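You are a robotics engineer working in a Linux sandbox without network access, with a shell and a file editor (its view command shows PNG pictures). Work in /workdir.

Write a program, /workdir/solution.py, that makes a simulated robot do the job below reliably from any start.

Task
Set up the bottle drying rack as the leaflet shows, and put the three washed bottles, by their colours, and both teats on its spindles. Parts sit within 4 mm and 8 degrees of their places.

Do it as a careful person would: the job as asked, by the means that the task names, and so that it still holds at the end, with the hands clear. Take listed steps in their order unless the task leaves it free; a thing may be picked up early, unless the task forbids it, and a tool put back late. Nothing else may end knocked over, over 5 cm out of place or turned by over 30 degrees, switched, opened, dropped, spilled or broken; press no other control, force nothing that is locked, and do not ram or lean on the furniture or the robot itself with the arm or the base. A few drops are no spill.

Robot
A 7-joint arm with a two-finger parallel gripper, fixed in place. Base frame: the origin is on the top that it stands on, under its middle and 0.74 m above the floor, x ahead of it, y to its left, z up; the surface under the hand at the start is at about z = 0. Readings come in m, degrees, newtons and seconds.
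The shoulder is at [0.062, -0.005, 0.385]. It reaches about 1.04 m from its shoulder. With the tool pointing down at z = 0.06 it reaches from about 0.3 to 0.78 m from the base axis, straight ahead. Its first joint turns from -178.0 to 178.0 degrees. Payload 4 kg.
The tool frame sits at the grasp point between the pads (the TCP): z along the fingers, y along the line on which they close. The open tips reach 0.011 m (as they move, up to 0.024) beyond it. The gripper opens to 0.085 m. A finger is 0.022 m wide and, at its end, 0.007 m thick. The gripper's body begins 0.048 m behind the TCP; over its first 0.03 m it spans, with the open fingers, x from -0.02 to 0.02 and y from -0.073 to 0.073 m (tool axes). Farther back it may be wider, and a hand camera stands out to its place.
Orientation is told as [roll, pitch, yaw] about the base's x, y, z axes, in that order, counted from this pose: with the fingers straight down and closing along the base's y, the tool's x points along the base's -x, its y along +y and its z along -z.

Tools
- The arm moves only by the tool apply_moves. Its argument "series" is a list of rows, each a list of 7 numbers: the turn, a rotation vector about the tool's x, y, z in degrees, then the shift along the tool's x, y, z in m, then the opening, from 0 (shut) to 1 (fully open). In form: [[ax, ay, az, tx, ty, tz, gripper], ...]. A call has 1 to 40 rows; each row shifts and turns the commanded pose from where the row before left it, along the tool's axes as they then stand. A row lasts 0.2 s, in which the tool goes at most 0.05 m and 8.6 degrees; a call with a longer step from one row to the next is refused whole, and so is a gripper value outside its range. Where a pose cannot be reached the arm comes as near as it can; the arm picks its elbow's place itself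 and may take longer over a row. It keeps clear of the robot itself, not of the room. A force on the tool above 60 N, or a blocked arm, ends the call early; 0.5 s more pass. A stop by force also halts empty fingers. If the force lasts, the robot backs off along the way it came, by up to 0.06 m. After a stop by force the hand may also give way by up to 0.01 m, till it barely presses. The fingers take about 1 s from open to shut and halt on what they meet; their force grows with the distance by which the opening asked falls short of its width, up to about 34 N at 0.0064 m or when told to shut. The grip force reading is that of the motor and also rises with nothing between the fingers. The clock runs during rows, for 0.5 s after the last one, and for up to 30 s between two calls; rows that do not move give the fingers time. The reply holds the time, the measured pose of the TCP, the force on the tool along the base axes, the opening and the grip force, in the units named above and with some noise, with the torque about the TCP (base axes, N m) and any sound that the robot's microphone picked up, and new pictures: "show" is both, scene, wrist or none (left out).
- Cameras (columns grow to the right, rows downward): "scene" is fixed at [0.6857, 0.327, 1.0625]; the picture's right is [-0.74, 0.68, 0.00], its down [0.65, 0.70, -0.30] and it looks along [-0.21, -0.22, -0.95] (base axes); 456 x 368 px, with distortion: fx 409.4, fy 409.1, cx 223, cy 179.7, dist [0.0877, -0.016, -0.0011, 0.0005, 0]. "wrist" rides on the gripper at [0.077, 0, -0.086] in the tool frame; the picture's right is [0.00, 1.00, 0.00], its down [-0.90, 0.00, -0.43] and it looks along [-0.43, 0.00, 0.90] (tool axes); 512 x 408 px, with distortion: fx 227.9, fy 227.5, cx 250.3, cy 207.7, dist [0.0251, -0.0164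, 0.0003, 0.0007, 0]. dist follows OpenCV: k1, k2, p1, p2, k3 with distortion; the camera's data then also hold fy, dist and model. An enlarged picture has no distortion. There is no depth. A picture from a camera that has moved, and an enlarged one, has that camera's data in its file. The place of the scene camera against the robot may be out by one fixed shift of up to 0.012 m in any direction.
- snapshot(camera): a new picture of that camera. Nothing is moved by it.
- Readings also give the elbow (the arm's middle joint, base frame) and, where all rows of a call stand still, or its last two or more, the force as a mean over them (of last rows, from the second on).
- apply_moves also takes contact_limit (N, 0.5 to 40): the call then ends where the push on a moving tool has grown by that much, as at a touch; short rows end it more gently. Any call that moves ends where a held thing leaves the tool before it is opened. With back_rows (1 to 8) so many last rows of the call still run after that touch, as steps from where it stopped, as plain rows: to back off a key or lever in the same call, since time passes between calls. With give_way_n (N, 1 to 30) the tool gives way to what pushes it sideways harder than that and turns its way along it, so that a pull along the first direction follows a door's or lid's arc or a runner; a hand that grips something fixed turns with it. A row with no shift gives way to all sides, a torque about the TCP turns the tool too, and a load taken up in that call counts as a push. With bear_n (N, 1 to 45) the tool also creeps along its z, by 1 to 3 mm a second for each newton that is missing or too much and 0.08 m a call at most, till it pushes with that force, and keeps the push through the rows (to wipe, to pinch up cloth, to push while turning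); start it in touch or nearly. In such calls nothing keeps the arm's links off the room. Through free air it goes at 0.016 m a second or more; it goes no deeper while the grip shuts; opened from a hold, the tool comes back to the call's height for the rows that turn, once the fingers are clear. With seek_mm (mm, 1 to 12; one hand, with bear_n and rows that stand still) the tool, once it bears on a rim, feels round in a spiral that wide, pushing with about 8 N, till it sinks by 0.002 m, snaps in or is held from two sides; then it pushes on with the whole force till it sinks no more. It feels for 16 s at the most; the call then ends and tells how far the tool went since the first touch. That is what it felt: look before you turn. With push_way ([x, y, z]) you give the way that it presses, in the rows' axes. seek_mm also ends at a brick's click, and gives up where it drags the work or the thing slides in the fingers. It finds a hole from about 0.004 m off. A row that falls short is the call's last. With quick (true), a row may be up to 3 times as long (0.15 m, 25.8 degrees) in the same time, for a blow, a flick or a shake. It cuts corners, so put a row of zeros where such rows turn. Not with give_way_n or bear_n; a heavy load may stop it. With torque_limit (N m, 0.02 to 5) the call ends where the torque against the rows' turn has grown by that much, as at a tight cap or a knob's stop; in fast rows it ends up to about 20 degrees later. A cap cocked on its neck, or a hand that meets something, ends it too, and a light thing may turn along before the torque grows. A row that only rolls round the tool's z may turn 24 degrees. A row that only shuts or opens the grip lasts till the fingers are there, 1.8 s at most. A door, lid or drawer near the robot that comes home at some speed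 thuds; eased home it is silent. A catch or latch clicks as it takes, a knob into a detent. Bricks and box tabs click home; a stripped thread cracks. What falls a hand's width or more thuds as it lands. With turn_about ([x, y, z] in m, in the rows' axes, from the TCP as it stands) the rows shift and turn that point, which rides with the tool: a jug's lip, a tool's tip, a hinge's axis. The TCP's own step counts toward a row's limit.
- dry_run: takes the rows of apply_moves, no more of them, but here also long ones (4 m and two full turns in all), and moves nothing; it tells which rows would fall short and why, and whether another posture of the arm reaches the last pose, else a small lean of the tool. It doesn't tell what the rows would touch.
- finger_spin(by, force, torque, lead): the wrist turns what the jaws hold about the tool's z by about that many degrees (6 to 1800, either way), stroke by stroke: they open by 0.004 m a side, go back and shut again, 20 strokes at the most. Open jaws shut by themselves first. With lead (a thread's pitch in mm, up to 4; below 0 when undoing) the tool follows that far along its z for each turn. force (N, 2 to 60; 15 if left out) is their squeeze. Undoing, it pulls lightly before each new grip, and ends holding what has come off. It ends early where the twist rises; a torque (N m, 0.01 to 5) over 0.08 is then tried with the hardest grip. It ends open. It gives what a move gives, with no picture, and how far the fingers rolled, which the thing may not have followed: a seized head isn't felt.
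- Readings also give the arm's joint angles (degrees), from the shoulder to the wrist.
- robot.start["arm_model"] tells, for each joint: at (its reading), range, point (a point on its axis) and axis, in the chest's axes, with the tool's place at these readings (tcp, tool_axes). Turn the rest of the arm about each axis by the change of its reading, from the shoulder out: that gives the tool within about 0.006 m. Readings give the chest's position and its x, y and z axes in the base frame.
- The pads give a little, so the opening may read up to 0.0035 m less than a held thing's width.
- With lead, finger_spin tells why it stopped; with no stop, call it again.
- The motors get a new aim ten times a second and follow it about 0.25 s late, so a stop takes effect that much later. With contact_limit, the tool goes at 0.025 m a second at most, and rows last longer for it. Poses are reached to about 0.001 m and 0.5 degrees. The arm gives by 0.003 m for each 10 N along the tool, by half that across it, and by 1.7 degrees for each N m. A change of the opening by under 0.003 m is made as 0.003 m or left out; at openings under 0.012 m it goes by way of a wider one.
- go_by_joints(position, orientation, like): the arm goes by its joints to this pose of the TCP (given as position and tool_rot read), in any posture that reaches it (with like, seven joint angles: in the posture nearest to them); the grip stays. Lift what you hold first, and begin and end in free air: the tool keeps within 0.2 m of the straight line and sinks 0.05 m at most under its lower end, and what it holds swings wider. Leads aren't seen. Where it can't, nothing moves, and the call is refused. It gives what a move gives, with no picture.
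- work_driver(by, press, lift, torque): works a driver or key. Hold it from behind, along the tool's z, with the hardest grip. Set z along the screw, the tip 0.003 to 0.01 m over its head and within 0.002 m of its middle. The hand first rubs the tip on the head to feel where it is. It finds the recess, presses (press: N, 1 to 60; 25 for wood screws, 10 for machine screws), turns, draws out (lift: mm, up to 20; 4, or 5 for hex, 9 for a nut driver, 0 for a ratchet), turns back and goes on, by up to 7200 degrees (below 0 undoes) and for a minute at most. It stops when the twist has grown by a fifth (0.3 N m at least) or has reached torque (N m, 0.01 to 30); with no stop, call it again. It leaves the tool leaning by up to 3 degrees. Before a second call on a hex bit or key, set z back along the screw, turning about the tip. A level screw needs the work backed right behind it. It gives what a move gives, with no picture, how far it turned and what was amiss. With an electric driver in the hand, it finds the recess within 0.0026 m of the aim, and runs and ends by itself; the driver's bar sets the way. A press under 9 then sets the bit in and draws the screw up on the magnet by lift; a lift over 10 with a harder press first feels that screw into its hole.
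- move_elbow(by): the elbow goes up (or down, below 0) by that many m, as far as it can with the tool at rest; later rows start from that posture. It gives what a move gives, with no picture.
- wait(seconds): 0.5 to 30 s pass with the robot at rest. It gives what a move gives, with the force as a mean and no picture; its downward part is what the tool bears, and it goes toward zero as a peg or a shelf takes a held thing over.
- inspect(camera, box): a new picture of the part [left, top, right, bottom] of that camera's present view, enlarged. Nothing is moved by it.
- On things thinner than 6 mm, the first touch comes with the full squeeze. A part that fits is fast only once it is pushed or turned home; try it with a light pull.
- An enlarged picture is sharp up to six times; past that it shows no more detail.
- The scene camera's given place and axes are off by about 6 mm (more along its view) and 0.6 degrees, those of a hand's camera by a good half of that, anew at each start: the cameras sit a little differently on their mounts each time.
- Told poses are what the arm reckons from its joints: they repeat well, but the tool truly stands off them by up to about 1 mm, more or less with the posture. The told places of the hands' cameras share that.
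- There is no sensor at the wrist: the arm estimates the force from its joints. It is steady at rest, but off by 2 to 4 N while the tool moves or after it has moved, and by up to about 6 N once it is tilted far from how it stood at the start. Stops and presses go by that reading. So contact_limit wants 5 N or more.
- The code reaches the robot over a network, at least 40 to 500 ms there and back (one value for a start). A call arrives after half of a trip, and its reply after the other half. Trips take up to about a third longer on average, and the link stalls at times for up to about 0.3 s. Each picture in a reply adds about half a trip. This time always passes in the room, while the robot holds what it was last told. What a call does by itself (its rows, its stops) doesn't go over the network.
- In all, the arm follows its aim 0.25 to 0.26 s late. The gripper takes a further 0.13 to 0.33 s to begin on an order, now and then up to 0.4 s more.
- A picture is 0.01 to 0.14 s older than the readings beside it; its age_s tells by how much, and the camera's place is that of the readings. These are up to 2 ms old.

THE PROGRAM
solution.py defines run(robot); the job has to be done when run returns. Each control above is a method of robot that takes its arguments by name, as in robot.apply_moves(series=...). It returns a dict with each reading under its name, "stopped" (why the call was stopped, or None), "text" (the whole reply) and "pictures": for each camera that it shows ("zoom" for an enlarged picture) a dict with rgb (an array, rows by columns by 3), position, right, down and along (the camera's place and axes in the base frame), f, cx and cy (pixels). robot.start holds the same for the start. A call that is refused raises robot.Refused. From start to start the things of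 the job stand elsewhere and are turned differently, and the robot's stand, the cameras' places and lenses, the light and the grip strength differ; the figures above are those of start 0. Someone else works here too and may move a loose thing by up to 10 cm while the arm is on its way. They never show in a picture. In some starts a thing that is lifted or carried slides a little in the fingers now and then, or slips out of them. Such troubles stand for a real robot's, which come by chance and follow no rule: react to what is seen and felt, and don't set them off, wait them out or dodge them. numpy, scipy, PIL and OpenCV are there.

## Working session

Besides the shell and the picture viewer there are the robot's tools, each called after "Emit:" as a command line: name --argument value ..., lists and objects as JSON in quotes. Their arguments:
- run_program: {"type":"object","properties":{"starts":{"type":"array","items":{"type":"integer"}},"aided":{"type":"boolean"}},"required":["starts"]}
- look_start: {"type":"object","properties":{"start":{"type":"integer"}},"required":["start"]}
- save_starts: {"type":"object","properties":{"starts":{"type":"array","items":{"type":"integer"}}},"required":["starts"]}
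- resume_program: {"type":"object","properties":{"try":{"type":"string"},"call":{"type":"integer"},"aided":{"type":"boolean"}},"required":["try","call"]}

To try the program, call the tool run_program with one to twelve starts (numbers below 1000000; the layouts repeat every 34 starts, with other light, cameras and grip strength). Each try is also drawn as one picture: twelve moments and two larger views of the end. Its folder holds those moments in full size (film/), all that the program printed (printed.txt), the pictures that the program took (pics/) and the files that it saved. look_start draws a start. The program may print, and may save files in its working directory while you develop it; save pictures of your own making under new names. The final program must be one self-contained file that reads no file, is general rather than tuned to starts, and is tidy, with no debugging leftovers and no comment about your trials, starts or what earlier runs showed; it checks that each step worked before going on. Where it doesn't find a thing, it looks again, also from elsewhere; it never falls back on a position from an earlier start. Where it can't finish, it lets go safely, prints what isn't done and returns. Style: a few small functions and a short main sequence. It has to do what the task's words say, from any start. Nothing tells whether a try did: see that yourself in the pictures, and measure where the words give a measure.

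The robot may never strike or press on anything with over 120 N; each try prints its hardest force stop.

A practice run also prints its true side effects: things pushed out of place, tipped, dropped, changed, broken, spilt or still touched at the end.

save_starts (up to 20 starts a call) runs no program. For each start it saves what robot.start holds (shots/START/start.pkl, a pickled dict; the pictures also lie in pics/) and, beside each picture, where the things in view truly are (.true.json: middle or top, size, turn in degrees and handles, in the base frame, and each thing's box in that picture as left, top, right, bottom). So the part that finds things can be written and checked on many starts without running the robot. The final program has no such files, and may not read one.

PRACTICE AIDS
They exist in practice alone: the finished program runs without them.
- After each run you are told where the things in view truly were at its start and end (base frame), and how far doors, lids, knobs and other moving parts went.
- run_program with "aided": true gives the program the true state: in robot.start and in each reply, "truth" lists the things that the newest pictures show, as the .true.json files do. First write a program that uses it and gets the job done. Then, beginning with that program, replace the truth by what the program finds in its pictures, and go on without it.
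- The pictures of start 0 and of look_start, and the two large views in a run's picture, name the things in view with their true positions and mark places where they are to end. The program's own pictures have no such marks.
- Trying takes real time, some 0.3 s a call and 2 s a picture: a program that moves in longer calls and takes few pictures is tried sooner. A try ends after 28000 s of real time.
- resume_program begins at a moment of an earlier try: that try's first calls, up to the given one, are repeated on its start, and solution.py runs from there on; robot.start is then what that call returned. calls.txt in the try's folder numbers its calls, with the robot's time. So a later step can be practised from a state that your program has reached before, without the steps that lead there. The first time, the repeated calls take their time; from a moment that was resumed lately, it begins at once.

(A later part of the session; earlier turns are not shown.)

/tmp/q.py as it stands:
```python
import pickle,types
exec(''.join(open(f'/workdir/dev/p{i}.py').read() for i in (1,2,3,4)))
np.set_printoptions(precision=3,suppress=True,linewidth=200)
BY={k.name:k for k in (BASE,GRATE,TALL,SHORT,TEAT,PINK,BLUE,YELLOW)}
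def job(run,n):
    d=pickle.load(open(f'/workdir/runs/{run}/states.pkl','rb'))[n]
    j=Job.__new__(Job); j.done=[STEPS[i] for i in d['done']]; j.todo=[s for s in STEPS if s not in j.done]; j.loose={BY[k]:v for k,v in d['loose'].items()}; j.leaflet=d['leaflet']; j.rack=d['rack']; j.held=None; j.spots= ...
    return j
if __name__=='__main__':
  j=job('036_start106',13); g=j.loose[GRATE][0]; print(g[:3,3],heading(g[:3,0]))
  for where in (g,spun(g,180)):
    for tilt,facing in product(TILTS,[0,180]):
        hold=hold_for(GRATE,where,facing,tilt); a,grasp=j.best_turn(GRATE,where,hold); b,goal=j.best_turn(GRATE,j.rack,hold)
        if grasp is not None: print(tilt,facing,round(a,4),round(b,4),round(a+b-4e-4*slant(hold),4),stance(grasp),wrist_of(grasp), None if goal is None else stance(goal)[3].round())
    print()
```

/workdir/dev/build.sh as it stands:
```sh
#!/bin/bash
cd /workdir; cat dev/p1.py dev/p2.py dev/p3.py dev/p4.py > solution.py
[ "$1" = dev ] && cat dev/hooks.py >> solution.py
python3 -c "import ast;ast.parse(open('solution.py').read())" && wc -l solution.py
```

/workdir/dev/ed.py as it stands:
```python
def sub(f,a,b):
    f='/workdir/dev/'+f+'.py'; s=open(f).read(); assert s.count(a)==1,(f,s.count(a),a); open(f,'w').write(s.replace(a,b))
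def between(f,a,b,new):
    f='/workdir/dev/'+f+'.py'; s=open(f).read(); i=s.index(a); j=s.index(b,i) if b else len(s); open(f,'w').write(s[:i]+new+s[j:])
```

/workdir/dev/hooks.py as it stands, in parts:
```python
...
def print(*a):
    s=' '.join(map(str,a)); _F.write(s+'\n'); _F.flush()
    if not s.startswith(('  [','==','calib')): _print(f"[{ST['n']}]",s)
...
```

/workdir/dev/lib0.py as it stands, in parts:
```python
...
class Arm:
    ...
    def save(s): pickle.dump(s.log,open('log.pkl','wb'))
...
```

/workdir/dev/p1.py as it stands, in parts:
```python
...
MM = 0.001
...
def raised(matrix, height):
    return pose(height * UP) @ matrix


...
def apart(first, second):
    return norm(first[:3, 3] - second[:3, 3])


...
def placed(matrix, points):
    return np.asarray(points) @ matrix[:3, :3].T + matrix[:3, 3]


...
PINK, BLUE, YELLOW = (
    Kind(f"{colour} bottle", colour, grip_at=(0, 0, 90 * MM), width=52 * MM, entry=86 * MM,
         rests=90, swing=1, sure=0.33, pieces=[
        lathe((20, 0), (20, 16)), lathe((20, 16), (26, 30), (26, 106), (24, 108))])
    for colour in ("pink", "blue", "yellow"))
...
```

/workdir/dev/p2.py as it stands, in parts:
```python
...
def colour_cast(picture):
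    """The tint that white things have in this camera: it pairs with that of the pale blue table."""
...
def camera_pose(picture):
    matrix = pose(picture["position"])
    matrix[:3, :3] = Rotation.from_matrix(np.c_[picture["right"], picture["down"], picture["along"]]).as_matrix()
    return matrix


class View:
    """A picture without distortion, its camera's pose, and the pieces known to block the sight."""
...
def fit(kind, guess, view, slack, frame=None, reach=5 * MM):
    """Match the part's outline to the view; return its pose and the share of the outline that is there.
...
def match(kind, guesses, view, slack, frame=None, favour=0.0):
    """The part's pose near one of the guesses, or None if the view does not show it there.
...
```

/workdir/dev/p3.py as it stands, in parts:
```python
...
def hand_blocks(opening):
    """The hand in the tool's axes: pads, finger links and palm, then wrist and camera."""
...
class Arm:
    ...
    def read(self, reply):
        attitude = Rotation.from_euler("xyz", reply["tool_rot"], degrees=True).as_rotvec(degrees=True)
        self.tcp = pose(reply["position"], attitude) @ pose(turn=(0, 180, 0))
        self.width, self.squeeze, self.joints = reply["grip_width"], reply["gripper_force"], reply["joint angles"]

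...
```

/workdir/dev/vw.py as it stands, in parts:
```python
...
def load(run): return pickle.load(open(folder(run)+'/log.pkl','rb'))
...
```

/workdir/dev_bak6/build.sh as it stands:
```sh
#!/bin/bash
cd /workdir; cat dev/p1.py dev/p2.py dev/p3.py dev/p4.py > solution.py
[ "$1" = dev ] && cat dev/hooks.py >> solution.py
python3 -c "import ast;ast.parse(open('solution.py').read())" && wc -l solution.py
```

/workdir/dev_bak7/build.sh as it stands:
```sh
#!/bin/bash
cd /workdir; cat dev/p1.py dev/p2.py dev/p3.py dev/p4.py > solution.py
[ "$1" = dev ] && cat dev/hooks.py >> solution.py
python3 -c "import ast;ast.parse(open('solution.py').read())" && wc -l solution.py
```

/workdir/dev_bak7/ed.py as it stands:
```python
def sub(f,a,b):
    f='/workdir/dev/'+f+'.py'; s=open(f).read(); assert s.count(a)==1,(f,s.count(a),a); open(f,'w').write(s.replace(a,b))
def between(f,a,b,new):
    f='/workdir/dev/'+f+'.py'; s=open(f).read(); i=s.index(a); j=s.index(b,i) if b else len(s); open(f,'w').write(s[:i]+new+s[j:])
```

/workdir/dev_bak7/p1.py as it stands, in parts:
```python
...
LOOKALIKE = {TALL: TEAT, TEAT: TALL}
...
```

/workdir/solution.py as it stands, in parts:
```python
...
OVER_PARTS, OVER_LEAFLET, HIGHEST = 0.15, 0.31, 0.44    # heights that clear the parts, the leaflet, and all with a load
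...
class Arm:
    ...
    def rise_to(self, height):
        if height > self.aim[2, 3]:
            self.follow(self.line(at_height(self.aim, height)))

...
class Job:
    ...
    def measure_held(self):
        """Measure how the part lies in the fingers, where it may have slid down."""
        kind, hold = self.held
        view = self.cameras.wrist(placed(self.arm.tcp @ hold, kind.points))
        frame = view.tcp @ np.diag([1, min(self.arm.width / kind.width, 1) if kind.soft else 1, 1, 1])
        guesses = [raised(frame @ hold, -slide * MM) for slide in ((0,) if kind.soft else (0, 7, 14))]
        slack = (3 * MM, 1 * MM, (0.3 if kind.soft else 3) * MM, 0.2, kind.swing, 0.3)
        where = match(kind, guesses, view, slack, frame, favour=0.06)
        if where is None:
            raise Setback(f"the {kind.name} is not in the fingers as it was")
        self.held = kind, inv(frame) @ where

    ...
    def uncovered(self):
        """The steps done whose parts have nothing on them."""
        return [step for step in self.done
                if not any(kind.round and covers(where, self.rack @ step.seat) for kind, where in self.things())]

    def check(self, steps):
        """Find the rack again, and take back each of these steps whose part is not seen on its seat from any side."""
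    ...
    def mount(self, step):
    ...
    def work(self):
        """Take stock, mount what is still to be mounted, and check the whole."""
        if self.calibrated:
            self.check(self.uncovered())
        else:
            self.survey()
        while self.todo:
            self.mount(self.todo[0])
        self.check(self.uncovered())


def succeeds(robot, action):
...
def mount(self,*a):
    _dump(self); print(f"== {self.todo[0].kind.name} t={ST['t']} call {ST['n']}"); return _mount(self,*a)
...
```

View /workdir/v/s.png

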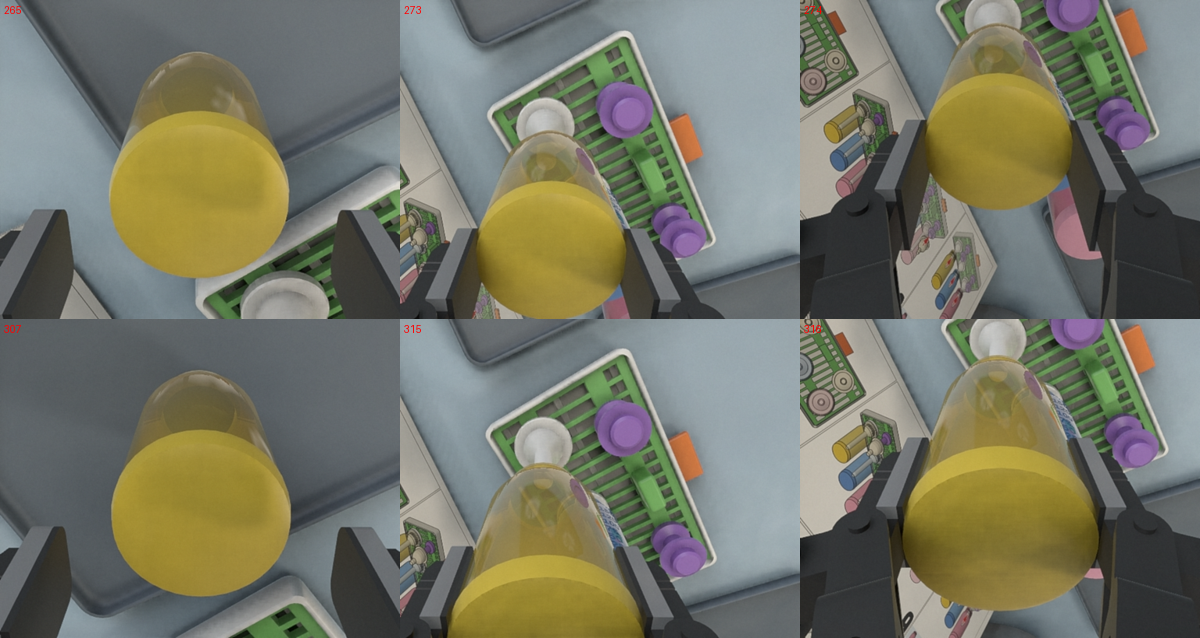

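```bash
cd /workdir; cat > /tmp/sl.py <<'E'
exec(open('/tmp/q.py').read().split("if __name__")[0])
import json,glob
from PIL import Image
from multiprocessing import Pool
def pic(n):
    d=json.load(open(f'/workdir/runs/041_start205/pics/{n}.json')); d['rgb']=np.array(Image.open(f'/workdir/runs/041_start205/pics/{n}.png').convert('RGB')); return d
p0=pic('000_wrist'); cast=colour_cast(pic(sorted(f.split('/')[-1][:-5] for f in glob.glob('/workdir/runs/041_start205/pics/*_wrist.json'))[1]))
L=[l for l in pickle.load(open('/workdir/runs/042_start205/log.pkl','rb')) if l['who']=='measure_held' and l['kind']=='yellow bottle'][0]
cam_in_tcp=inv(L['tcp'])@L['camera']; raw=inv(L['tcp'])@camera_pose(L['pic']); hold=inv(L['tcp'])@L['guess']
for n in ('274_zoom','316_zoom'):
    p=pic(n); tcp=camera_pose(p)@inv(raw)
    hand=hand_blocks(0.052)[:5]+hand_blocks(0.046)[:2]
    v=View(p,tcp@cam_in_tcp,L['cast'],list(placed(tcp,hand)))
    slack=(3*MM,MM,3*MM,.2,1,.3)
    for s in range(0,43,7):
        w,sup=fit(YELLOW,raised(tcp@hold,-s*MM),v,slack,tcp); print(n,s,round(float(sup),2),((w-tcp@hold)[:3,3]*1e3).round(1))
    for S in((0,7,14),(0,7,14,21,28)):
        w=match(YELLOW,[raised(tcp@hold,-s*MM) for s in S],v,slack,tcp,favour=.06); print(S,None if w is None else ((w-tcp@hold)[:3,3]*1e3).round(1))
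def one(f):
    out=[]
    for L in pickle.load(open(f,'rb')):
        if L['who']=='measure_held' and L['kind']!='teat' and 'blocked' in L:
            k=BY[L['kind']]; v=View(L['pic'],L['camera'],L['cast']); v.blocked=L['blocked']
            a,b=(match(k,[raised(L['guess'],-s*MM) for s in S],v,L['slack'],L['tcp'],favour=.06) for S in((0,7,14),(0,7,14,21,28)))
            T=[t for t in L['truth'] if k.name.split()[0] in t['name']]
            e=lambda w:None if w is None or not T else min(((placed(w,k.middle)-t['centre'])*1e3 for t in T),key=norm).round(1)
            same=(a is None)==(b is None) and (a is None or apart(a,b)<1e-3)
            out.append((same,f.split('/')[-2],L['n'],k.name,e(L['guess']),e(a),e(b)))
    return out
with Pool(6) as P: R=sum(P.map(one,sorted(glob.glob('/workdir/runs/03[2-9]_start*/log.pkl')+glob.glob('/workdir/runs/04[02]_start*/log.pkl'))),[])
print(len(R)); [print(r) for r in R if not r[0]]
print('slid',[(r[1],r[3],r[4][2],None if r[5] is None else r[5][2]) for r in R if r[4] is not None and r[4][2]>6])
E
time python3 /tmp/sl.py
```

```text
274_zoom 0 0.23 [ 3.7 -0.8 -3.7]
274_zoom 7 0.25 [  1.6  -0.7 -11.5]
274_zoom 14 0.27 [  0.2  -0.4 -17. ]
274_zoom 21 0.72 [ -3.    0.4 -29.9]
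274_zoom 28 0.72 [ -3.    0.5 -30.1]
274_zoom 35 0.7 [ -3.    0.5 -30.5]
274_zoom 42 0.71 [ -3.1   0.6 -30.7]
(0, 7, 14) None
(0, 7, 14, 21, 28) [ -3.1   0.4 -30. ]
316_zoom 0 0.62 [-2.2  0.8  1.2]
316_zoom 7 0.62 [-2.2  0.8  1.1]
316_zoom 14 0.25 [ -5.7   2.  -11.2]
316_zoom 21 0.19 [ -7.7   2.1 -18.1]
316_zoom 28 0.15 [ -3.3   1.6 -28. ]
316_zoom 35 0.17 [ -3.8   1.6 -35. ]
316_zoom 42 0.12 [ -4.    1.7 -42. ]
(0, 7, 14) [-2.2  0.8  1.2]
(0, 7, 14, 21, 28) [-2.2  0.8  1.2]
444
slid [('032_start14', 'blue bottle', np.float64(6.2), np.float64(0.3)), ('032_start21', 'short spindle', np.float64(9.6), np.float64(-0.3)), ('038_start134', 'pink bottle', np.float64(8.7), np.float64(0.1)), ('040_start132', 'grate', np.float64(9.5), np.float64(-1.2))]
real	0m53.831s
user	1m41.875s
sys	0m2.684s
```

```bash
cd /workdir; python3 - <<'E'
import sys; sys.path.insert(0,'dev')
from ed import *
sub('p4','((0,) if kind.soft else (0, 7, 14))','([0] if kind.soft else range(0, 29, 7))')
sub('p4','''mount what is still to be mounted, and check the whole."""''','''mount what is still to be mounted, check the whole and get clear."""''')
sub('p4','''            self.mount(self.todo[0])
        self.check(self.uncovered())
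''','''            self.mount(self.todo[0])
        self.check(self.uncovered())
        self.arm.rise_to(OVER_LEAFLET)
''')
E
bash dev/build.sh; rm -rf dev_bak8; cp -r dev dev_bak8; awk 'length>120{print FNR": "length}' solution.py; grep -c "DEV HOOKS\|LOOKALIKE\|truth" solution.py; tail -36 solution.py; md5sum solution.py
```

```text
1162 solution.py
0
        if self.held:
            kind, hold = self.held
            self.arm.lower_to(self.arm.tcp[2, 3] - bottom_of(kind, self.arm.tcp @ hold) - 5 * MM)
            self.release()

    def work(self):
        """Take stock, mount what is still to be mounted, check the whole and get clear."""
        if self.calibrated:
            self.check(self.uncovered())
        else:
            self.survey()
        while self.todo:
            self.mount(self.todo[0])
        self.check(self.uncovered())
        self.arm.rise_to(OVER_LEAFLET)


def succeeds(robot, action):
    try:
        action()
    except (Setback, robot.Refused) as setback:
        print(f"Setback: {setback}")
        return False
    return True


def run(robot):
    job = Job(robot)
    for _ in range(15):
        if succeeds(robot, job.work):
            print("The rack is set up, with the bottles and teats on it.")
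            return
        if not any(succeeds(robot, job.recover) for _ in range(4)):
            succeeds(robot, job.let_go)
            break
    print("Not done:", ", ".join(kind.name for kind, _ in job.todo) or "the final check")
fc50d1c882e032e9b28177e4ff7fcca3  solution.py
```

Emit:
run_program --starts '[212,213,214,215,216,217,218,219,220,221,222,223]' --aided false

```text
start 212: the program ran to its end; ended at 532 s after 304 calls; force stops 0; side effects: none; picture: runs/043_start212/film.png
truly, at the start (base frame, m): white drip base middle [0.442, -0.303, 0.013], turned 4.0 degrees; green rack grate middle [0.139, -0.31, 0.022], turned 90.0 degrees; tall white spindle middle [0.634, -0.386, 0.051], turned 0.0 degrees; tall white spindle middle [0.658, -0.299, 0.051], turned 164.0 degrees; tall white spindle middle [0.648, -0.221, 0.051], turned 116.0 degrees; short purple spindle middle [0.255, -0.396, 0.028], turned 0.0 degrees; short purple spindle middle [0.255, -0.342, 0.028], turned 0.0 degrees; washed pink bottle middle [0.727, -0.31, 0.058], turned 0.0 degrees; washed blue bottle middle [0.758, -0.219, 0.058], turned -151.0 degrees; washed yellow bottle middle [0.804, -0.417, 0.054], turned 63.0 degrees; washed silicone teat middle [0.255, -0.286, 0.025], turned 0.0 degrees; washed silicone teat middle [0.255, -0.226, 0.025], turned 0.0 degrees; grate tray middle [0.183, -0.31, 0.007], turned 0.0 degrees; bottle rack leaflet middle [0.52, -0.042, 0.133], turned -8.0 degrees
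truly, at the end (base frame, m): white drip base middle [0.442, -0.303, 0.013], turned 4.0 degrees; green rack grate middle [0.44, -0.292, 0.031], turned 4.0 degrees; tall white spindle middle [0.365, -0.27, 0.068], turned -11.0 degrees; tall white spindle middle [0.438, -0.265, 0.068], turned -71.0 degrees; tall white spindle middle [0.512, -0.26, 0.068], turned -165.0 degrees; short purple spindle middle [0.504, -0.321, 0.045], turned 6.0 degrees; short purple spindle middle [0.38, -0.329, 0.045], turned -9.0 degrees; washed pink bottle middle [0.364, -0.271, 0.083], turned 19.0 degrees; washed blue bottle middle [0.438, -0.265, 0.083], turned -160.0 degrees; washed yellow bottle middle [0.512, -0.26, 0.083], turned 70.0 degrees; washed silicone teat middle [0.38, -0.329, 0.081], turned 16.0 degrees; washed silicone teat middle [0.503, -0.32, 0.081], turned -11.0 degrees; bottle rack leaflet middle [0.52, -0.042, 0.133], turned -8.0 degrees; washed bottle tray middle [0.682, -0.31, 0.007], turned 0.0 degrees; grate tray middle [0.182, -0.31, 0.007], turned 0.0 degrees
The rack is set up, with the bottles and teats on it.

start 213: the program ran to its end; ended at 480 s after 293 calls; force stops 0; side effects: none; picture: runs/043_start213/film.png
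truly, at the start (base frame, m): white drip base middle [0.392, -0.277, 0.013], turned 5.0 degrees; green rack grate middle [0.089, -0.31, 0.022], turned 90.0 degrees; tall white spindle middle [0.625, -0.378, 0.051], turned 10.0 degrees; tall white spindle middle [0.612, -0.303, 0.051], turned 10.0 degrees; tall white spindle middle [0.599, -0.228, 0.051], turned 10.0 degrees; short purple spindle middle [0.205, -0.396, 0.028], turned 0.0 degrees; short purple spindle middle [0.205, -0.342, 0.028], turned 0.0 degrees; washed pink bottle middle [0.704, -0.287, 0.058], turned 10.0 degrees; washed blue bottle middle [0.691, -0.212, 0.058], turned 10.0 degrees; washed yellow bottle middle [0.717, -0.362, 0.058], turned 10.0 degrees; washed silicone teat middle [0.205, -0.286, 0.025], turned 0.0 degrees; washed silicone teat middle [0.205, -0.226, 0.025], turned 0.0 degrees; bottle rack leaflet middle [0.389, -0.002, 0.133], turned 12.0 degrees; washed bottle tray middle [0.66, -0.294, 0.007], turned 10.0 degrees
truly, at the end (base frame, m): white drip base middle [0.393, -0.279, 0.013], turned 4.0 degrees; green rack grate middle [0.392, -0.27, 0.031], turned 4.0 degrees; tall white spindle middle [0.316, -0.249, 0.068], turned 29.0 degrees; tall white spindle middle [0.39, -0.244, 0.068], turned 57.0 degrees; tall white spindle middle [0.464, -0.239, 0.068], turned 73.0 degrees; short purple spindle middle [0.456, -0.299, 0.045], turned 18.0 degrees; washed pink bottle middle [0.315, -0.25, 0.083], turned -30.0 degrees; washed blue bottle middle [0.39, -0.246, 0.083], turned 0.0 degrees; washed yellow bottle middle [0.465, -0.24, 0.083], turned 15.0 degrees; washed silicone teat middle [0.456, -0.299, 0.081], turned -10.0 degrees; washed silicone teat middle [0.331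, -0.307, 0.081], turned 80.0 degrees; bottle rack leaflet middle [0.389, -0.002, 0.133], turned 12.0 degrees; grate tray middle [0.133, -0.311, 0.007], turned 0.0 degrees; washed bottle tray middle [0.66, -0.294, 0.007], turned 10.0 degrees
The rack is set up, with the bottles and teats on it.

start 214: the program ran to its end; ended at 476 s after 300 calls; force stops 0; side effects: none; picture: runs/043_start214/film.png
truly, at the start (base frame, m): white drip base middle [0.292, 0.398, 0.013], turned 95.0 degrees; green rack grate middle [0.31, 0.089, 0.022], turned 180.0 degrees; tall white spindle middle [0.423, 0.599, 0.051], turned 91.0 degrees; tall white spindle middle [0.347, 0.598, 0.051], turned 91.0 degrees; tall white spindle middle [0.271, 0.597, 0.051], turned 91.0 degrees; short purple spindle middle [0.396, 0.205, 0.028], turned 90.0 degrees; short purple spindle middle [0.342, 0.205, 0.028], turned 90.0 degrees; washed pink bottle middle [0.35, 0.678, 0.058], turned 25.0 degrees; washed blue bottle middle [0.27, 0.69, 0.058], turned 91.0 degrees; washed yellow bottle middle [0.422, 0.692, 0.058], turned 91.0 degrees; washed silicone teat middle [0.286, 0.205, 0.025], turned 90.0 degrees; washed silicone teat middle [0.226, 0.205, 0.025], turned 90.0 degrees; bottle rack leaflet middle [0.009, 0.467, 0.133], turned 86.0 degrees; washed bottle tray middle [0.347, 0.646, 0.007], turned 91.0 degrees; grate tray middle [0.31, 0.133, 0.007], turned 90.0 degrees
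truly, at the end (base frame, m): white drip base middle [0.292, 0.398, 0.013], turned 95.0 degrees; green rack grate middle [0.281, 0.396, 0.031], turned 95.0 degrees; tall white spindle middle [0.248, 0.467, 0.068], turned 146.0 degrees; tall white spindle middle [0.26, 0.32, 0.068], turned -144.0 degrees; tall white spindle middle [0.254, 0.394, 0.068], turned 125.0 degrees; short purple spindle middle [0.309, 0.46, 0.045], turned 111.0 degrees; short purple spindle middle [0.319, 0.337, 0.045], turned 36.0 degrees; washed pink bottle middle [0.261, 0.321, 0.083], turned 164.0 degrees; washed blue bottle middle [0.254, 0.394, 0.083], turned 95.0 degrees; washed yellow bottle middle [0.248, 0.466, 0.083], turned 92.0 degrees; washed silicone teat middle [0.318, 0.336, 0.081], turned 65.0 degrees; washed silicone teat middle [0.308, 0.459, 0.081], turned 120.0 degrees; bottle rack leaflet middle [0.009, 0.467, 0.133], turned 86.0 degrees; washed bottle tray middle [0.347, 0.646, 0.007], turned 91.0 degrees; grate tray middle [0.31, 0.133, 0.007], turned 90.0 degrees
The rack is set up, with the bottles and teats on it.

start 215: the program ran to its end; ended at 546 s after 326 calls; force stops 0; side effects: none; picture: runs/043_start215/film.png
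truly, at the start (base frame, m): white drip base middle [0.494, -0.013, 0.013], turned 129.0 degrees; green rack grate middle [0.722, -0.213, 0.022], turned -135.0 degrees; tall white spindle middle [0.426, 0.191, 0.051], turned 135.0 degrees; tall white spindle middle [0.372, 0.137, 0.051], turned 135.0 degrees; tall white spindle middle [0.318, 0.084, 0.051], turned 135.0 degrees; short purple spindle middle [0.701, -0.07, 0.028], turned 135.0 degrees; short purple spindle middle [0.663, -0.108, 0.028], turned 135.0 degrees; washed pink bottle middle [0.306, 0.203, 0.058], turned 135.0 degrees; washed blue bottle middle [0.17, 0.242, 0.054], turned -166.0 degrees; washed yellow bottle middle [0.287, 0.293, 0.054], turned 55.0 degrees; washed silicone teat middle [0.623, -0.148, 0.025], turned 135.0 degrees; washed silicone teat middle [0.581, -0.19, 0.025], turned 135.0 degrees; bottle rack leaflet middle [0.292, -0.261, 0.133], turned 136.0 degrees; grate tray middle [0.691, -0.181, 0.007], turned 135.0 degrees
truly, at the end (base frame, m): white drip base middle [0.493, -0.013, 0.013], turned 129.0 degrees; green rack grate middle [0.484, -0.019, 0.031], turned 129.0 degrees; tall white spindle middle [0.462, -0.036, 0.068], turned 128.0 degrees; tall white spindle middle [0.416, 0.021, 0.068], turned 131.0 degrees; tall white spindle middle [0.509, -0.094, 0.068], turned 159.0 degrees; short purple spindle middle [0.47, 0.05, 0.045], turned 172.0 degrees; short purple spindle middle [0.548, -0.047, 0.045], turned -125.0 degrees; washed pink bottle middle [0.507, -0.094, 0.083], turned 158.0 degrees; washed blue bottle middle [0.461, -0.036, 0.083], turned -53.0 degrees; washed yellow bottle middle [0.414, 0.021, 0.083], turned 110.0 degrees; washed silicone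 teat middle [0.547, -0.048, 0.081], turned -172.0 degrees; washed silicone teat middle [0.469, 0.05, 0.081], turned -170.0 degrees; bottle rack leaflet middle [0.292, -0.261, 0.133], turned 136.0 degrees; washed bottle tray middle [0.338, 0.171, 0.007], turned 135.0 degrees; grate tray middle [0.691, -0.181, 0.007], turned 135.0 degrees
Setback: the teat is no longer seen where it was
The rack is set up, with the bottles and teats on it.

start 216: the program ran to its end; ended at 484 s after 303 calls; force stops 0; side effects: none; picture: runs/043_start216/film.png
truly, at the start (base frame, m): white drip base middle [0.497, 0.006, 0.013], turned 134.0 degrees; green rack grate middle [0.722, -0.213, 0.022], turned -135.0 degrees; tall white spindle middle [0.426, 0.191, 0.051], turned 135.0 degrees; tall white spindle middle [0.372, 0.137, 0.051], turned 135.0 degrees; tall white spindle middle [0.29, 0.103, 0.051], turned -176.0 degrees; short purple spindle middle [0.701, -0.07, 0.028], turned 135.0 degrees; short purple spindle middle [0.663, -0.108, 0.028], turned 135.0 degrees; washed pink bottle middle [0.306, 0.203, 0.058], turned 135.0 degrees; washed blue bottle middle [0.221, 0.278, 0.054], turned -11.0 degrees; washed yellow bottle middle [0.36, 0.257, 0.058], turned 135.0 degrees; washed silicone teat middle [0.623, -0.148, 0.025], turned 135.0 degrees; washed silicone teat middle [0.581, -0.19, 0.025], turned 135.0 degrees; bottle rack leaflet middle [0.424, -0.249, 0.133], turned 136.0 degrees; grate tray middle [0.691, -0.182, 0.007], turned 135.0 degrees
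truly, at the end (base frame, m): white drip base middle [0.493, 0.008, 0.013], turned 134.0 degrees; green rack grate middle [0.484, 0.001, 0.031], turned 134.0 degrees; tall white spindle middle [0.413, 0.035, 0.068], turned 136.0 degrees; tall white spindle middle [0.465, -0.018, 0.068], turned -165.0 degrees; tall white spindle middle [0.516, -0.07, 0.068], turned -146.0 degrees; short purple spindle middle [0.464, 0.068, 0.045], turned -140.0 degrees; short purple spindle middle [0.551, -0.02, 0.045], turned -122.0 degrees; washed pink bottle middle [0.516, -0.069, 0.083], turned -150.0 degrees; washed blue bottle middle [0.463, -0.018, 0.083], turned 19.0 degrees; washed yellow bottle middle [0.412, 0.035, 0.083], turned -150.0 degrees; washed silicone teat middle [0.55, -0.02, 0.081], turned -167.0 degrees; washed silicone teat middle [0.464, 0.07, 0.081], turned -167.0 degrees; bottle rack leaflet middle [0.424, -0.249, 0.133], turned 136.0 degrees; washed bottle tray middle [0.338, 0.171, 0.007], turned 135.0 degrees; grate tray middle [0.691, -0.181, 0.007], turned 135.0 degrees
The rack is set up, with the bottles and teats on it.

start 217: the program ran to its end; ended at 520 s after 309 calls; force stops 0; side effects: none; picture: runs/043_start217/film.png
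truly, at the start (base frame, m): white drip base middle [0.495, -0.082, 0.013], turned 135.0 degrees; green rack grate middle [0.722, -0.283, 0.022], turned -135.0 degrees; tall white spindle middle [0.426, 0.12, 0.051], turned 135.0 degrees; tall white spindle middle [0.372, 0.067, 0.051], turned 135.0 degrees; tall white spindle middle [0.318, 0.013, 0.051], turned 135.0 degrees; short purple spindle middle [0.701, -0.14, 0.028], turned 135.0 degrees; short purple spindle middle [0.663, -0.179, 0.028], turned 135.0 degrees; washed pink bottle middle [0.306, 0.132, 0.058], turned 135.0 degrees; washed blue bottle middle [0.245, 0.069, 0.058], turned -138.0 degrees; washed yellow bottle middle [0.262, 0.231, 0.054], turned 25.0 degrees; washed silicone teat middle [0.623, -0.218, 0.025], turned 135.0 degrees; washed silicone teat middle [0.581, -0.261, 0.025], turned 135.0 degrees; washed bottle tray middle [0.338, 0.101, 0.007], turned 135.0 degrees; bottle rack leaflet middle [0.408, -0.346, 0.133], turned 128.0 degrees; grate tray middle [0.691, -0.252, 0.007], turned 135.0 degrees
truly, at the end (base frame, m): white drip base middle [0.497, -0.081, 0.013], turned 134.0 degrees; green rack grate middle [0.49, -0.089, 0.031], turned 134.0 degrees; tall white spindle middle [0.471, -0.107, 0.068], turned 149.0 degrees; tall white spindle middle [0.419, -0.054, 0.068], turned 164.0 degrees; tall white spindle middle [0.522, -0.161, 0.068], turned 150.0 degrees; short purple spindle middle [0.471, -0.021, 0.045], turned -141.0 degrees; short purple spindle middle [0.557, -0.111, 0.045], turned -142.0 degrees; washed pink bottle middle [0.523, -0.161, 0.083], turned 88.0 degrees; washed blue bottle middle [0.47, -0.106, 0.083], turned -50.0 degrees; washed yellow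 bottle middle [0.42, -0.052, 0.083], turned 83.0 degrees; washed silicone teat middle [0.557, -0.111, 0.081], turned -173.0 degrees; washed silicone teat middle [0.471, -0.02, 0.081], turned -180.0 degrees; bottle rack leaflet middle [0.408, -0.346, 0.133], turned 128.0 degrees; washed bottle tray middle [0.338, 0.101, 0.007], turned 135.0 degrees; grate tray middle [0.691, -0.252, 0.007], turned 135.0 degrees
The rack is set up, with the bottles and teats on it.

start 218: the program ran to its end; ended at 645 s after 326 calls; force stops 0; side effects: none; picture: runs/043_start218/film.png
truly, at the start (base frame, m): white drip base middle [0.443, -0.228, 0.013], turned 7.0 degrees; green rack grate middle [0.139, -0.26, 0.022], turned 90.0 degrees; tall white spindle middle [0.634, -0.336, 0.051], turned 0.0 degrees; tall white spindle middle [0.634, -0.26, 0.051], turned 0.0 degrees; tall white spindle middle [0.634, -0.184, 0.051], turned 0.0 degrees; short purple spindle middle [0.255, -0.346, 0.028], turned 0.0 degrees; short purple spindle middle [0.255, -0.292, 0.028], turned 0.0 degrees; washed pink bottle middle [0.842, -0.202, 0.054], turned -93.0 degrees; washed blue bottle middle [0.727, -0.184, 0.058], turned 0.0 degrees; washed yellow bottle middle [0.804, -0.31, 0.054], turned 28.0 degrees; washed silicone teat middle [0.255, -0.236, 0.025], turned 0.0 degrees; washed silicone teat middle [0.255, -0.176, 0.025], turned 0.0 degrees; bottle rack leaflet middle [0.435, 0.017, 0.133], turned -6.0 degrees; washed bottle tray middle [0.682, -0.26, 0.007], turned 0.0 degrees
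truly, at the end (base frame, m): white drip base middle [0.443, -0.229, 0.013], turned 6.0 degrees; green rack grate middle [0.443, -0.22, 0.031], turned 6.0 degrees; tall white spindle middle [0.514, -0.185, 0.068], turned 10.0 degrees; tall white spindle middle [0.367, -0.201, 0.068], turned -24.0 degrees; tall white spindle middle [0.441, -0.193, 0.068], turned 51.0 degrees; short purple spindle middle [0.509, -0.246, 0.045], turned 20.0 degrees; washed pink bottle middle [0.368, -0.203, 0.083], turned -118.0 degrees; washed blue bottle middle [0.441, -0.194, 0.083], turned -7.0 degrees; washed yellow bottle middle [0.515, -0.186, 0.083], turned 21.0 degrees; washed silicone teat middle [0.385, -0.26, 0.081], turned 15.0 degrees; washed silicone teat middle [0.509, -0.246, 0.081], turned -12.0 degrees; bottle rack leaflet middle [0.435, 0.017, 0.133], turned -6.0 degrees; washed bottle tray middle [0.682, -0.26, 0.007], turned 0.0 degrees; grate tray middle [0.183, -0.26, 0.007], turned 0.0 degrees
The rack is set up, with the bottles and teats on it.

start 219: the program ran to its end; ended at 534 s after 303 calls; force stops 0; side effects: none; picture: runs/043_start219/film.png
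truly, at the start (base frame, m): white drip base middle [0.339, -0.255, 0.013], turned 11.0 degrees; green rack grate middle [0.039, -0.31, 0.022], turned 90.0 degrees; tall white spindle middle [0.562, -0.4, 0.051], turned 2.0 degrees; tall white spindle middle [0.559, -0.324, 0.051], turned 2.0 degrees; tall white spindle middle [0.556, -0.248, 0.051], turned 2.0 degrees; short purple spindle middle [0.155, -0.396, 0.028], turned 0.0 degrees; short purple spindle middle [0.155, -0.342, 0.028], turned 0.0 degrees; washed pink bottle middle [0.729, -0.364, 0.054], turned -117.0 degrees; washed blue bottle middle [0.627, -0.265, 0.058], turned 26.0 degrees; washed yellow bottle middle [0.655, -0.396, 0.058], turned 2.0 degrees; washed silicone teat middle [0.155, -0.286, 0.025], turned 0.0 degrees; washed silicone teat middle [0.155, -0.226, 0.025], turned 0.0 degrees; washed bottle tray middle [0.607, -0.322, 0.007], turned 2.0 degrees; bottle rack leaflet middle [0.35, -0.014, 0.133], turned 8.0 degrees; grate tray middle [0.083, -0.31, 0.007], turned 0.0 degrees
truly, at the end (base frame, m): white drip base middle [0.339, -0.255, 0.013], turned 11.0 degrees; green rack grate middle [0.338, -0.244, 0.031], turned 11.0 degrees; tall white spindle middle [0.261, -0.232, 0.068], turned 28.0 degrees; tall white spindle middle [0.333, -0.217, 0.068], turned 43.0 degrees; tall white spindle middle [0.406, -0.202, 0.068], turned 117.0 degrees; short purple spindle middle [0.405, -0.263, 0.045], turned 30.0 degrees; washed pink bottle middle [0.261, -0.23, 0.083], turned -140.0 degrees; washed blue bottle middle [0.334, -0.216, 0.083], turned 22.0 degrees; washed yellow bottle middle [0.407, -0.202, 0.083], turned 30.0 degrees; washed silicone teat middle [0.284, -0.288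, 0.081], turned -1.0 degrees; washed silicone teat middle [0.405, -0.263, 0.081], turned 96.0 degrees; bottle rack leaflet middle [0.35, -0.014, 0.133], turned 8.0 degrees; grate tray middle [0.083, -0.31, 0.007], turned 0.0 degrees; washed bottle tray middle [0.607, -0.322, 0.007], turned 2.0 degrees
The rack is set up, with the bottles and teats on it.

start 220: the program ran to its end; ended at 487 s after 307 calls; force stops 0; side effects: none; picture: runs/043_start220/film.png
truly, at the start (base frame, m): white drip base middle [0.332, -0.246, 0.013], turned 3.0 degrees; green rack grate middle [0.039, -0.26, 0.022], turned 90.0 degrees; tall white spindle middle [0.534, -0.336, 0.051], turned 0.0 degrees; tall white spindle middle [0.534, -0.26, 0.051], turned 0.0 degrees; tall white spindle middle [0.529, -0.193, 0.051], turned 102.0 degrees; short purple spindle middle [0.155, -0.346, 0.028], turned 0.0 degrees; short purple spindle middle [0.155, -0.292, 0.028], turned 0.0 degrees; washed pink bottle middle [0.743, -0.311, 0.054], turned 81.0 degrees; washed blue bottle middle [0.603, -0.186, 0.058], turned 162.0 degrees; washed yellow bottle middle [0.627, -0.336, 0.058], turned 0.0 degrees; washed silicone teat middle [0.155, -0.236, 0.025], turned 0.0 degrees; washed silicone teat middle [0.155, -0.176, 0.025], turned 0.0 degrees; grate tray middle [0.083, -0.26, 0.007], turned 0.0 degrees
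truly, at the end (base frame, m): white drip base middle [0.333, -0.248, 0.013], turned 2.0 degrees; green rack grate middle [0.334, -0.239, 0.031], turned 2.0 degrees; tall white spindle middle [0.259, -0.215, 0.068], turned 32.0 degrees; tall white spindle middle [0.333, -0.213, 0.068], turned 46.0 degrees; tall white spindle middle [0.407, -0.21, 0.068], turned -134.0 degrees; short purple spindle middle [0.397, -0.27, 0.045], turned 32.0 degrees; washed pink bottle middle [0.259, -0.217, 0.083], turned 55.0 degrees; washed blue bottle middle [0.333, -0.214, 0.083], turned 150.0 degrees; washed yellow bottle middle [0.408, -0.211, 0.083], turned 3.0 degrees; washed silicone teat middle [0.274, -0.276, 0.081], turned 32.0 degrees; washed silicone teat middle [0.397, -0.271, 0.081], turned 2.0 degrees; bottle rack leaflet middle [0.422, 0.026, 0.133], turned 1.0 degrees; washed bottle tray middle [0.582, -0.26, 0.007], turned 0.0 degrees; grate tray middle [0.083, -0.26, 0.007], turned 0.0 degrees
Setback: the short spindle is no longer seen where it was
The rack is set up, with the bottles and teats on it.

start 221: the program ran to its end; ended at 457 s after 287 calls; force stops 0; side effects: none; picture: runs/043_start221/film.png
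truly, at the start (base frame, m): white drip base middle [0.421, 0.078, 0.013], turned -46.0 degrees; green rack grate middle [0.282, -0.156, 0.022], turned 135.0 degrees; tall white spindle middle [0.686, 0.14, 0.051], turned 45.0 degrees; tall white spindle middle [0.632, 0.194, 0.051], turned 45.0 degrees; tall white spindle middle [0.578, 0.247, 0.051], turned 45.0 degrees; short purple spindle middle [0.425, -0.135, 0.028], turned 45.0 degrees; short purple spindle middle [0.387, -0.097, 0.028], turned 45.0 degrees; washed pink bottle middle [0.698, 0.26, 0.058], turned 45.0 degrees; washed blue bottle middle [0.635, 0.303, 0.058], turned 138.0 degrees; washed yellow bottle middle [0.833, 0.296, 0.054], turned -20.0 degrees; washed silicone teat middle [0.347, -0.057, 0.025], turned 45.0 degrees; washed silicone teat middle [0.305, -0.015, 0.025], turned 45.0 degrees; grate tray middle [0.313, -0.125, 0.007], turned 45.0 degrees
truly, at the end (base frame, m): white drip base middle [0.42, 0.077, 0.013], turned -46.0 degrees; green rack grate middle [0.426, 0.084, 0.031], turned -46.0 degrees; tall white spindle middle [0.497, 0.05, 0.068], turned 29.0 degrees; tall white spindle middle [0.394, 0.156, 0.068], turned 178.0 degrees; tall white spindle middle [0.445, 0.103, 0.068], turned 152.0 degrees; short purple spindle middle [0.446, 0.017, 0.045], turned -31.0 degrees; short purple spindle middle [0.359, 0.106, 0.045], turned -43.0 degrees; washed pink bottle middle [0.393, 0.157, 0.083], turned 88.0 degrees; washed blue bottle middle [0.445, 0.103, 0.083], turned 90.0 degrees; washed yellow bottle middle [0.495, 0.05, 0.083], turned -53.0 degrees; washed silicone teat middle [0.36, 0.106, 0.081], turned -60.0 degrees; washed silicone teat middle [0.446, 0.018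, 0.081], turned -61.0 degrees; bottle rack leaflet middle [0.328, 0.331, 0.133], turned 41.0 degrees; grate tray middle [0.313, -0.126, 0.007], turned 45.0 degrees; washed bottle tray middle [0.666, 0.228, 0.007], turned 45.0 degrees
The rack is set up, with the bottles and teats on it.

start 222: the program ran to its end; ended at 539 s after 307 calls; force stops 0; side effects: none; picture: runs/043_start222/film.png
truly, at the start (base frame, m): white drip base middle [0.44, -0.26, 0.013], turned 0.0 degrees; green rack grate middle [0.139, -0.26, 0.022], turned 90.0 degrees; tall white spindle middle [0.634, -0.336, 0.051], turned 0.0 degrees; tall white spindle middle [0.634, -0.26, 0.051], turned 0.0 degrees; tall white spindle middle [0.634, -0.184, 0.051], turned 0.0 degrees; short purple spindle middle [0.255, -0.346, 0.028], turned 0.0 degrees; short purple spindle middle [0.255, -0.292, 0.028], turned 0.0 degrees; washed pink bottle middle [0.828, -0.224, 0.054], turned -104.0 degrees; washed blue bottle middle [0.727, -0.184, 0.058], turned 0.0 degrees; washed yellow bottle middle [0.727, -0.336, 0.058], turned 0.0 degrees; washed silicone teat middle [0.255, -0.236, 0.025], turned 0.0 degrees; washed silicone teat middle [0.255, -0.176, 0.025], turned 0.0 degrees; bottle rack leaflet middle [0.572, 0.088, 0.133], turned 0.0 degrees
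truly, at the end (base frame, m): white drip base middle [0.44, -0.26, 0.013], turned 0.0 degrees; green rack grate middle [0.439, -0.25, 0.031], turned 0.0 degrees; tall white spindle middle [0.513, -0.223, 0.068], turned 74.0 degrees; tall white spindle middle [0.439, -0.223, 0.068], turned -119.0 degrees; short purple spindle middle [0.501, -0.284, 0.045], turned 7.0 degrees; washed pink bottle middle [0.364, -0.222, 0.083], turned -59.0 degrees; washed blue bottle middle [0.438, -0.222, 0.083], turned -16.0 degrees; washed yellow bottle middle [0.512, -0.222, 0.083], turned -1.0 degrees; washed silicone teat middle [0.376, -0.282, 0.081], turned 10.0 degrees; washed silicone teat middle [0.501, -0.284, 0.081], turned -21.0 degrees; washed bottle tray middle [0.682, -0.26, 0.007], turned 0.0 degrees; grate tray middle [0.183, -0.26, 0.007], turned 0.0 degrees; bottle rack leaflet middle [0.572, 0.088, 0.133], turned 0.0 degrees
The rack is set up, with the bottles and teats on it.

start 223: the program ran to its end; ended at 603 s after 323 calls; force stops 0; side effects: none; picture: runs/043_start223/film.png
truly, at the start (base frame, m): white drip base middle [0.435, -0.22, 0.013], turned -2.0 degrees; green rack grate middle [0.139, -0.26, 0.022], turned 90.0 degrees; tall white spindle middle [0.634, -0.336, 0.051], turned 0.0 degrees; tall white spindle middle [0.682, -0.265, 0.051], turned 83.0 degrees; tall white spindle middle [0.649, -0.176, 0.051], turned -43.0 degrees; short purple spindle middle [0.255, -0.346, 0.028], turned 0.0 degrees; short purple spindle middle [0.255, -0.292, 0.028], turned 0.0 degrees; washed pink bottle middle [0.849, -0.242, 0.054], turned -59.0 degrees; washed blue bottle middle [0.727, -0.184, 0.058], turned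 0.0 degrees; washed yellow bottle middle [0.804, -0.341, 0.054], turned 43.0 degrees; washed silicone teat middle [0.255, -0.236, 0.025], turned 0.0 degrees; washed silicone teat middle [0.255, -0.176, 0.025], turned 0.0 degrees; grate tray middle [0.183, -0.26, 0.007], turned 0.0 degrees
truly, at the end (base frame, m): white drip base middle [0.435, -0.22, 0.013], turned -2.0 degrees; green rack grate middle [0.434, -0.209, 0.031], turned -2.0 degrees; tall white spindle middle [0.361, -0.18, 0.068], turned 0.0 degrees; tall white spindle middle [0.435, -0.182, 0.068], turned 127.0 degrees; tall white spindle middle [0.508, -0.184, 0.068], turned 76.0 degrees; short purple spindle middle [0.495, -0.244, 0.045], turned -8.0 degrees; short purple spindle middle [0.371, -0.24, 0.045], turned -31.0 degrees; washed pink bottle middle [0.359, -0.179, 0.083], turned -91.0 degrees; washed blue bottle middle [0.434, -0.181, 0.083], turned -31.0 degrees; washed yellow bottle middle [0.507, -0.184, 0.083], turned 42.0 degrees; washed silicone teat middle [0.37, -0.239, 0.081], turned 0.0 degrees; washed silicone teat middle [0.495, -0.243, 0.081], turned 72.0 degrees; bottle rack leaflet middle [0.364, 0.027, 0.133], turned -5.0 degrees; washed bottle tray middle [0.682, -0.26, 0.007], turned 0.0 degrees; grate tray middle [0.183, -0.26, 0.007], turned 0.0 degrees
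The rack is set up, with the bottles and teats on it.
```

```bash
cd /workdir; md5sum solution.py runs/043_start223/solution.py; cat > /tmp/chk.py <<'E'
import numpy as np
# base x,y,turn | grate x,y | pink, blue, yellow | teats   (true end values, mm)
D={212:((442,-303,4),(440,-292),(364,-271),(438,-265),(512,-260),(380,-329),(503,-320)),
213:((393,-279,4),(392,-270),(315,-250),(390,-246),(465,-240),(456,-299),(331,-307)),
214:((292,398,95),(281,396),(261,321),(254,394),(248,466),(318,336),(308,459)),
215:((493,-13,129),(484,-19),(507,-94),(461,-36),(414,21),(547,-48),(469,50)),
216:((493,8,134),(484,1),(516,-69),(463,-18),(412,35),(550,-20),(464,70)),
217:((497,-81,134),(490,-89),(523,-161),(470,-106),(420,-52),(557,-111),(471,-20)),
218:((443,-229,6),(443,-220),(368,-203),(441,-194),(515,-186),(385,-260),(509,-246)),
219:((339,-255,11),(338,-244),(261,-230),(334,-216),(407,-202),(284,-288),(405,-263)),
220:((333,-248,2),(334,-239),(259,-217),(333,-214),(408,-211),(274,-276),(397,-271)),
221:((420,77,-46),(426,84),(393,157),(445,103),(495,50),(360,106),(446,18)),
222:((440,-260,0),(439,-250),(364,-222),(438,-222),(512,-222),(376,-282),(501,-284)),
223:((435,-220,-2),(434,-209),(359,-179),(434,-181),(507,-184),(370,-239),(495,-243))}
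for s,(b,g,*p) in D.items():
    a=np.radians(b[2]); R=np.array([[np.cos(a),-np.sin(a)],[np.sin(a),np.cos(a)]]); o=np.array(b[:2])+R@(0,10); n=np.linalg.norm
    e=lambda org:[n(p[i]-org-R@q) for i,q in enumerate([(-74,27),(0,27),(74,27)])]+[min(n(t-org-R@q) for t in p[3:]) for q in[(-62,-33),(62,-33)]]
    print(s,'grate %.1f'%n(g-o),'from grate',np.round(e(np.array(g)),1),'worst from base %.1f'%max(e(o)))
E
python3 /tmp/chk.py; python3 - <<'E'
import json,glob,re
from PIL import Image, ImageDraw
import numpy as np
# a rejected second look = a low close view followed by the rack check; show it with the view before it
s=Image.new('RGB',(1200,638))
for row,st in enumerate((215,220)):
    fs=sorted(glob.glob(f'/workdir/runs/043_start{st}/pics/*.json')); P=[(f,json.load(open(f))['position']) for f in fs if 'scene' not in f]
    for i in range(2,len(P)-4):
        if 'wrist' in P[i-2][0] and 'zoom' in P[i-1][0] and 'zoom' in P[i][0] and all(np.linalg.norm(np.subtract(P[i+1][1],P[i+k][1]))<0.002 for k in(2,3,4)):
            print(st,P[i][0][-13:]); nxt=next(f for f,_ in P[i+1:] if 'wrist' in f)
            for c,f in enumerate((P[i-2][0],P[i][0],nxt)):
                im=Image.open(f[:-4]+'png').convert('RGB').resize((400,319)); ImageDraw.Draw(im).text((4,4),f'{st} {f[-14:-5]}',fill=(255,0,0)); s.paste(im,(400*c,319*row))
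s.save('/workdir/v/s.png')
E
```

```text
fc50d1c882e032e9b28177e4ff7fcca3  solution.py
fc50d1c882e032e9b28177e4ff7fcca3  runs/043_start223/solution.py
212 grate 1.7 from grate [0.8 0.1 0.1 0.5 1.3] worst from base 2.9
213 grate 1.0 from grate [2.2 2.9 2.4 1.5 0.4] worst from base 3.9
214 grate 1.5 from grate [1.2 0.4 1.4 1.7 1.7] worst from base 3.2
215 grate 1.3 from grate [2.6 2.  2.5 2.3 1.6] worst from base 3.8
216 grate 1.8 from grate [2.  1.6 1.3 1.1 1.6] worst from base 3.4
217 grate 1.1 from grate [1.  1.8 2.7 0.4 1.5] worst from base 1.8
218 grate 1.4 from grate [2.5 1.2 1.4 0.7 1. ] worst from base 3.9
219 grate 1.5 from grate [1.8 1.9 2.  0.6 1.6] worst from base 3.5
220 grate 1.7 from grate [2.4 2.  1.9 2.  1.2] worst from base 3.6
221 grate 1.2 from grate [1.4 0.5 1.9 0.9 1.7] worst from base 3.1
222 grate 1.0 from grate [1.4 1.4 1.4 1.4 1. ] worst from base 2.2
223 grate 1.7 from grate [2.  1.4 2.  1.2 1.2] worst from base 3.6
215 292_zoom.json
220 155_zoom.json
```

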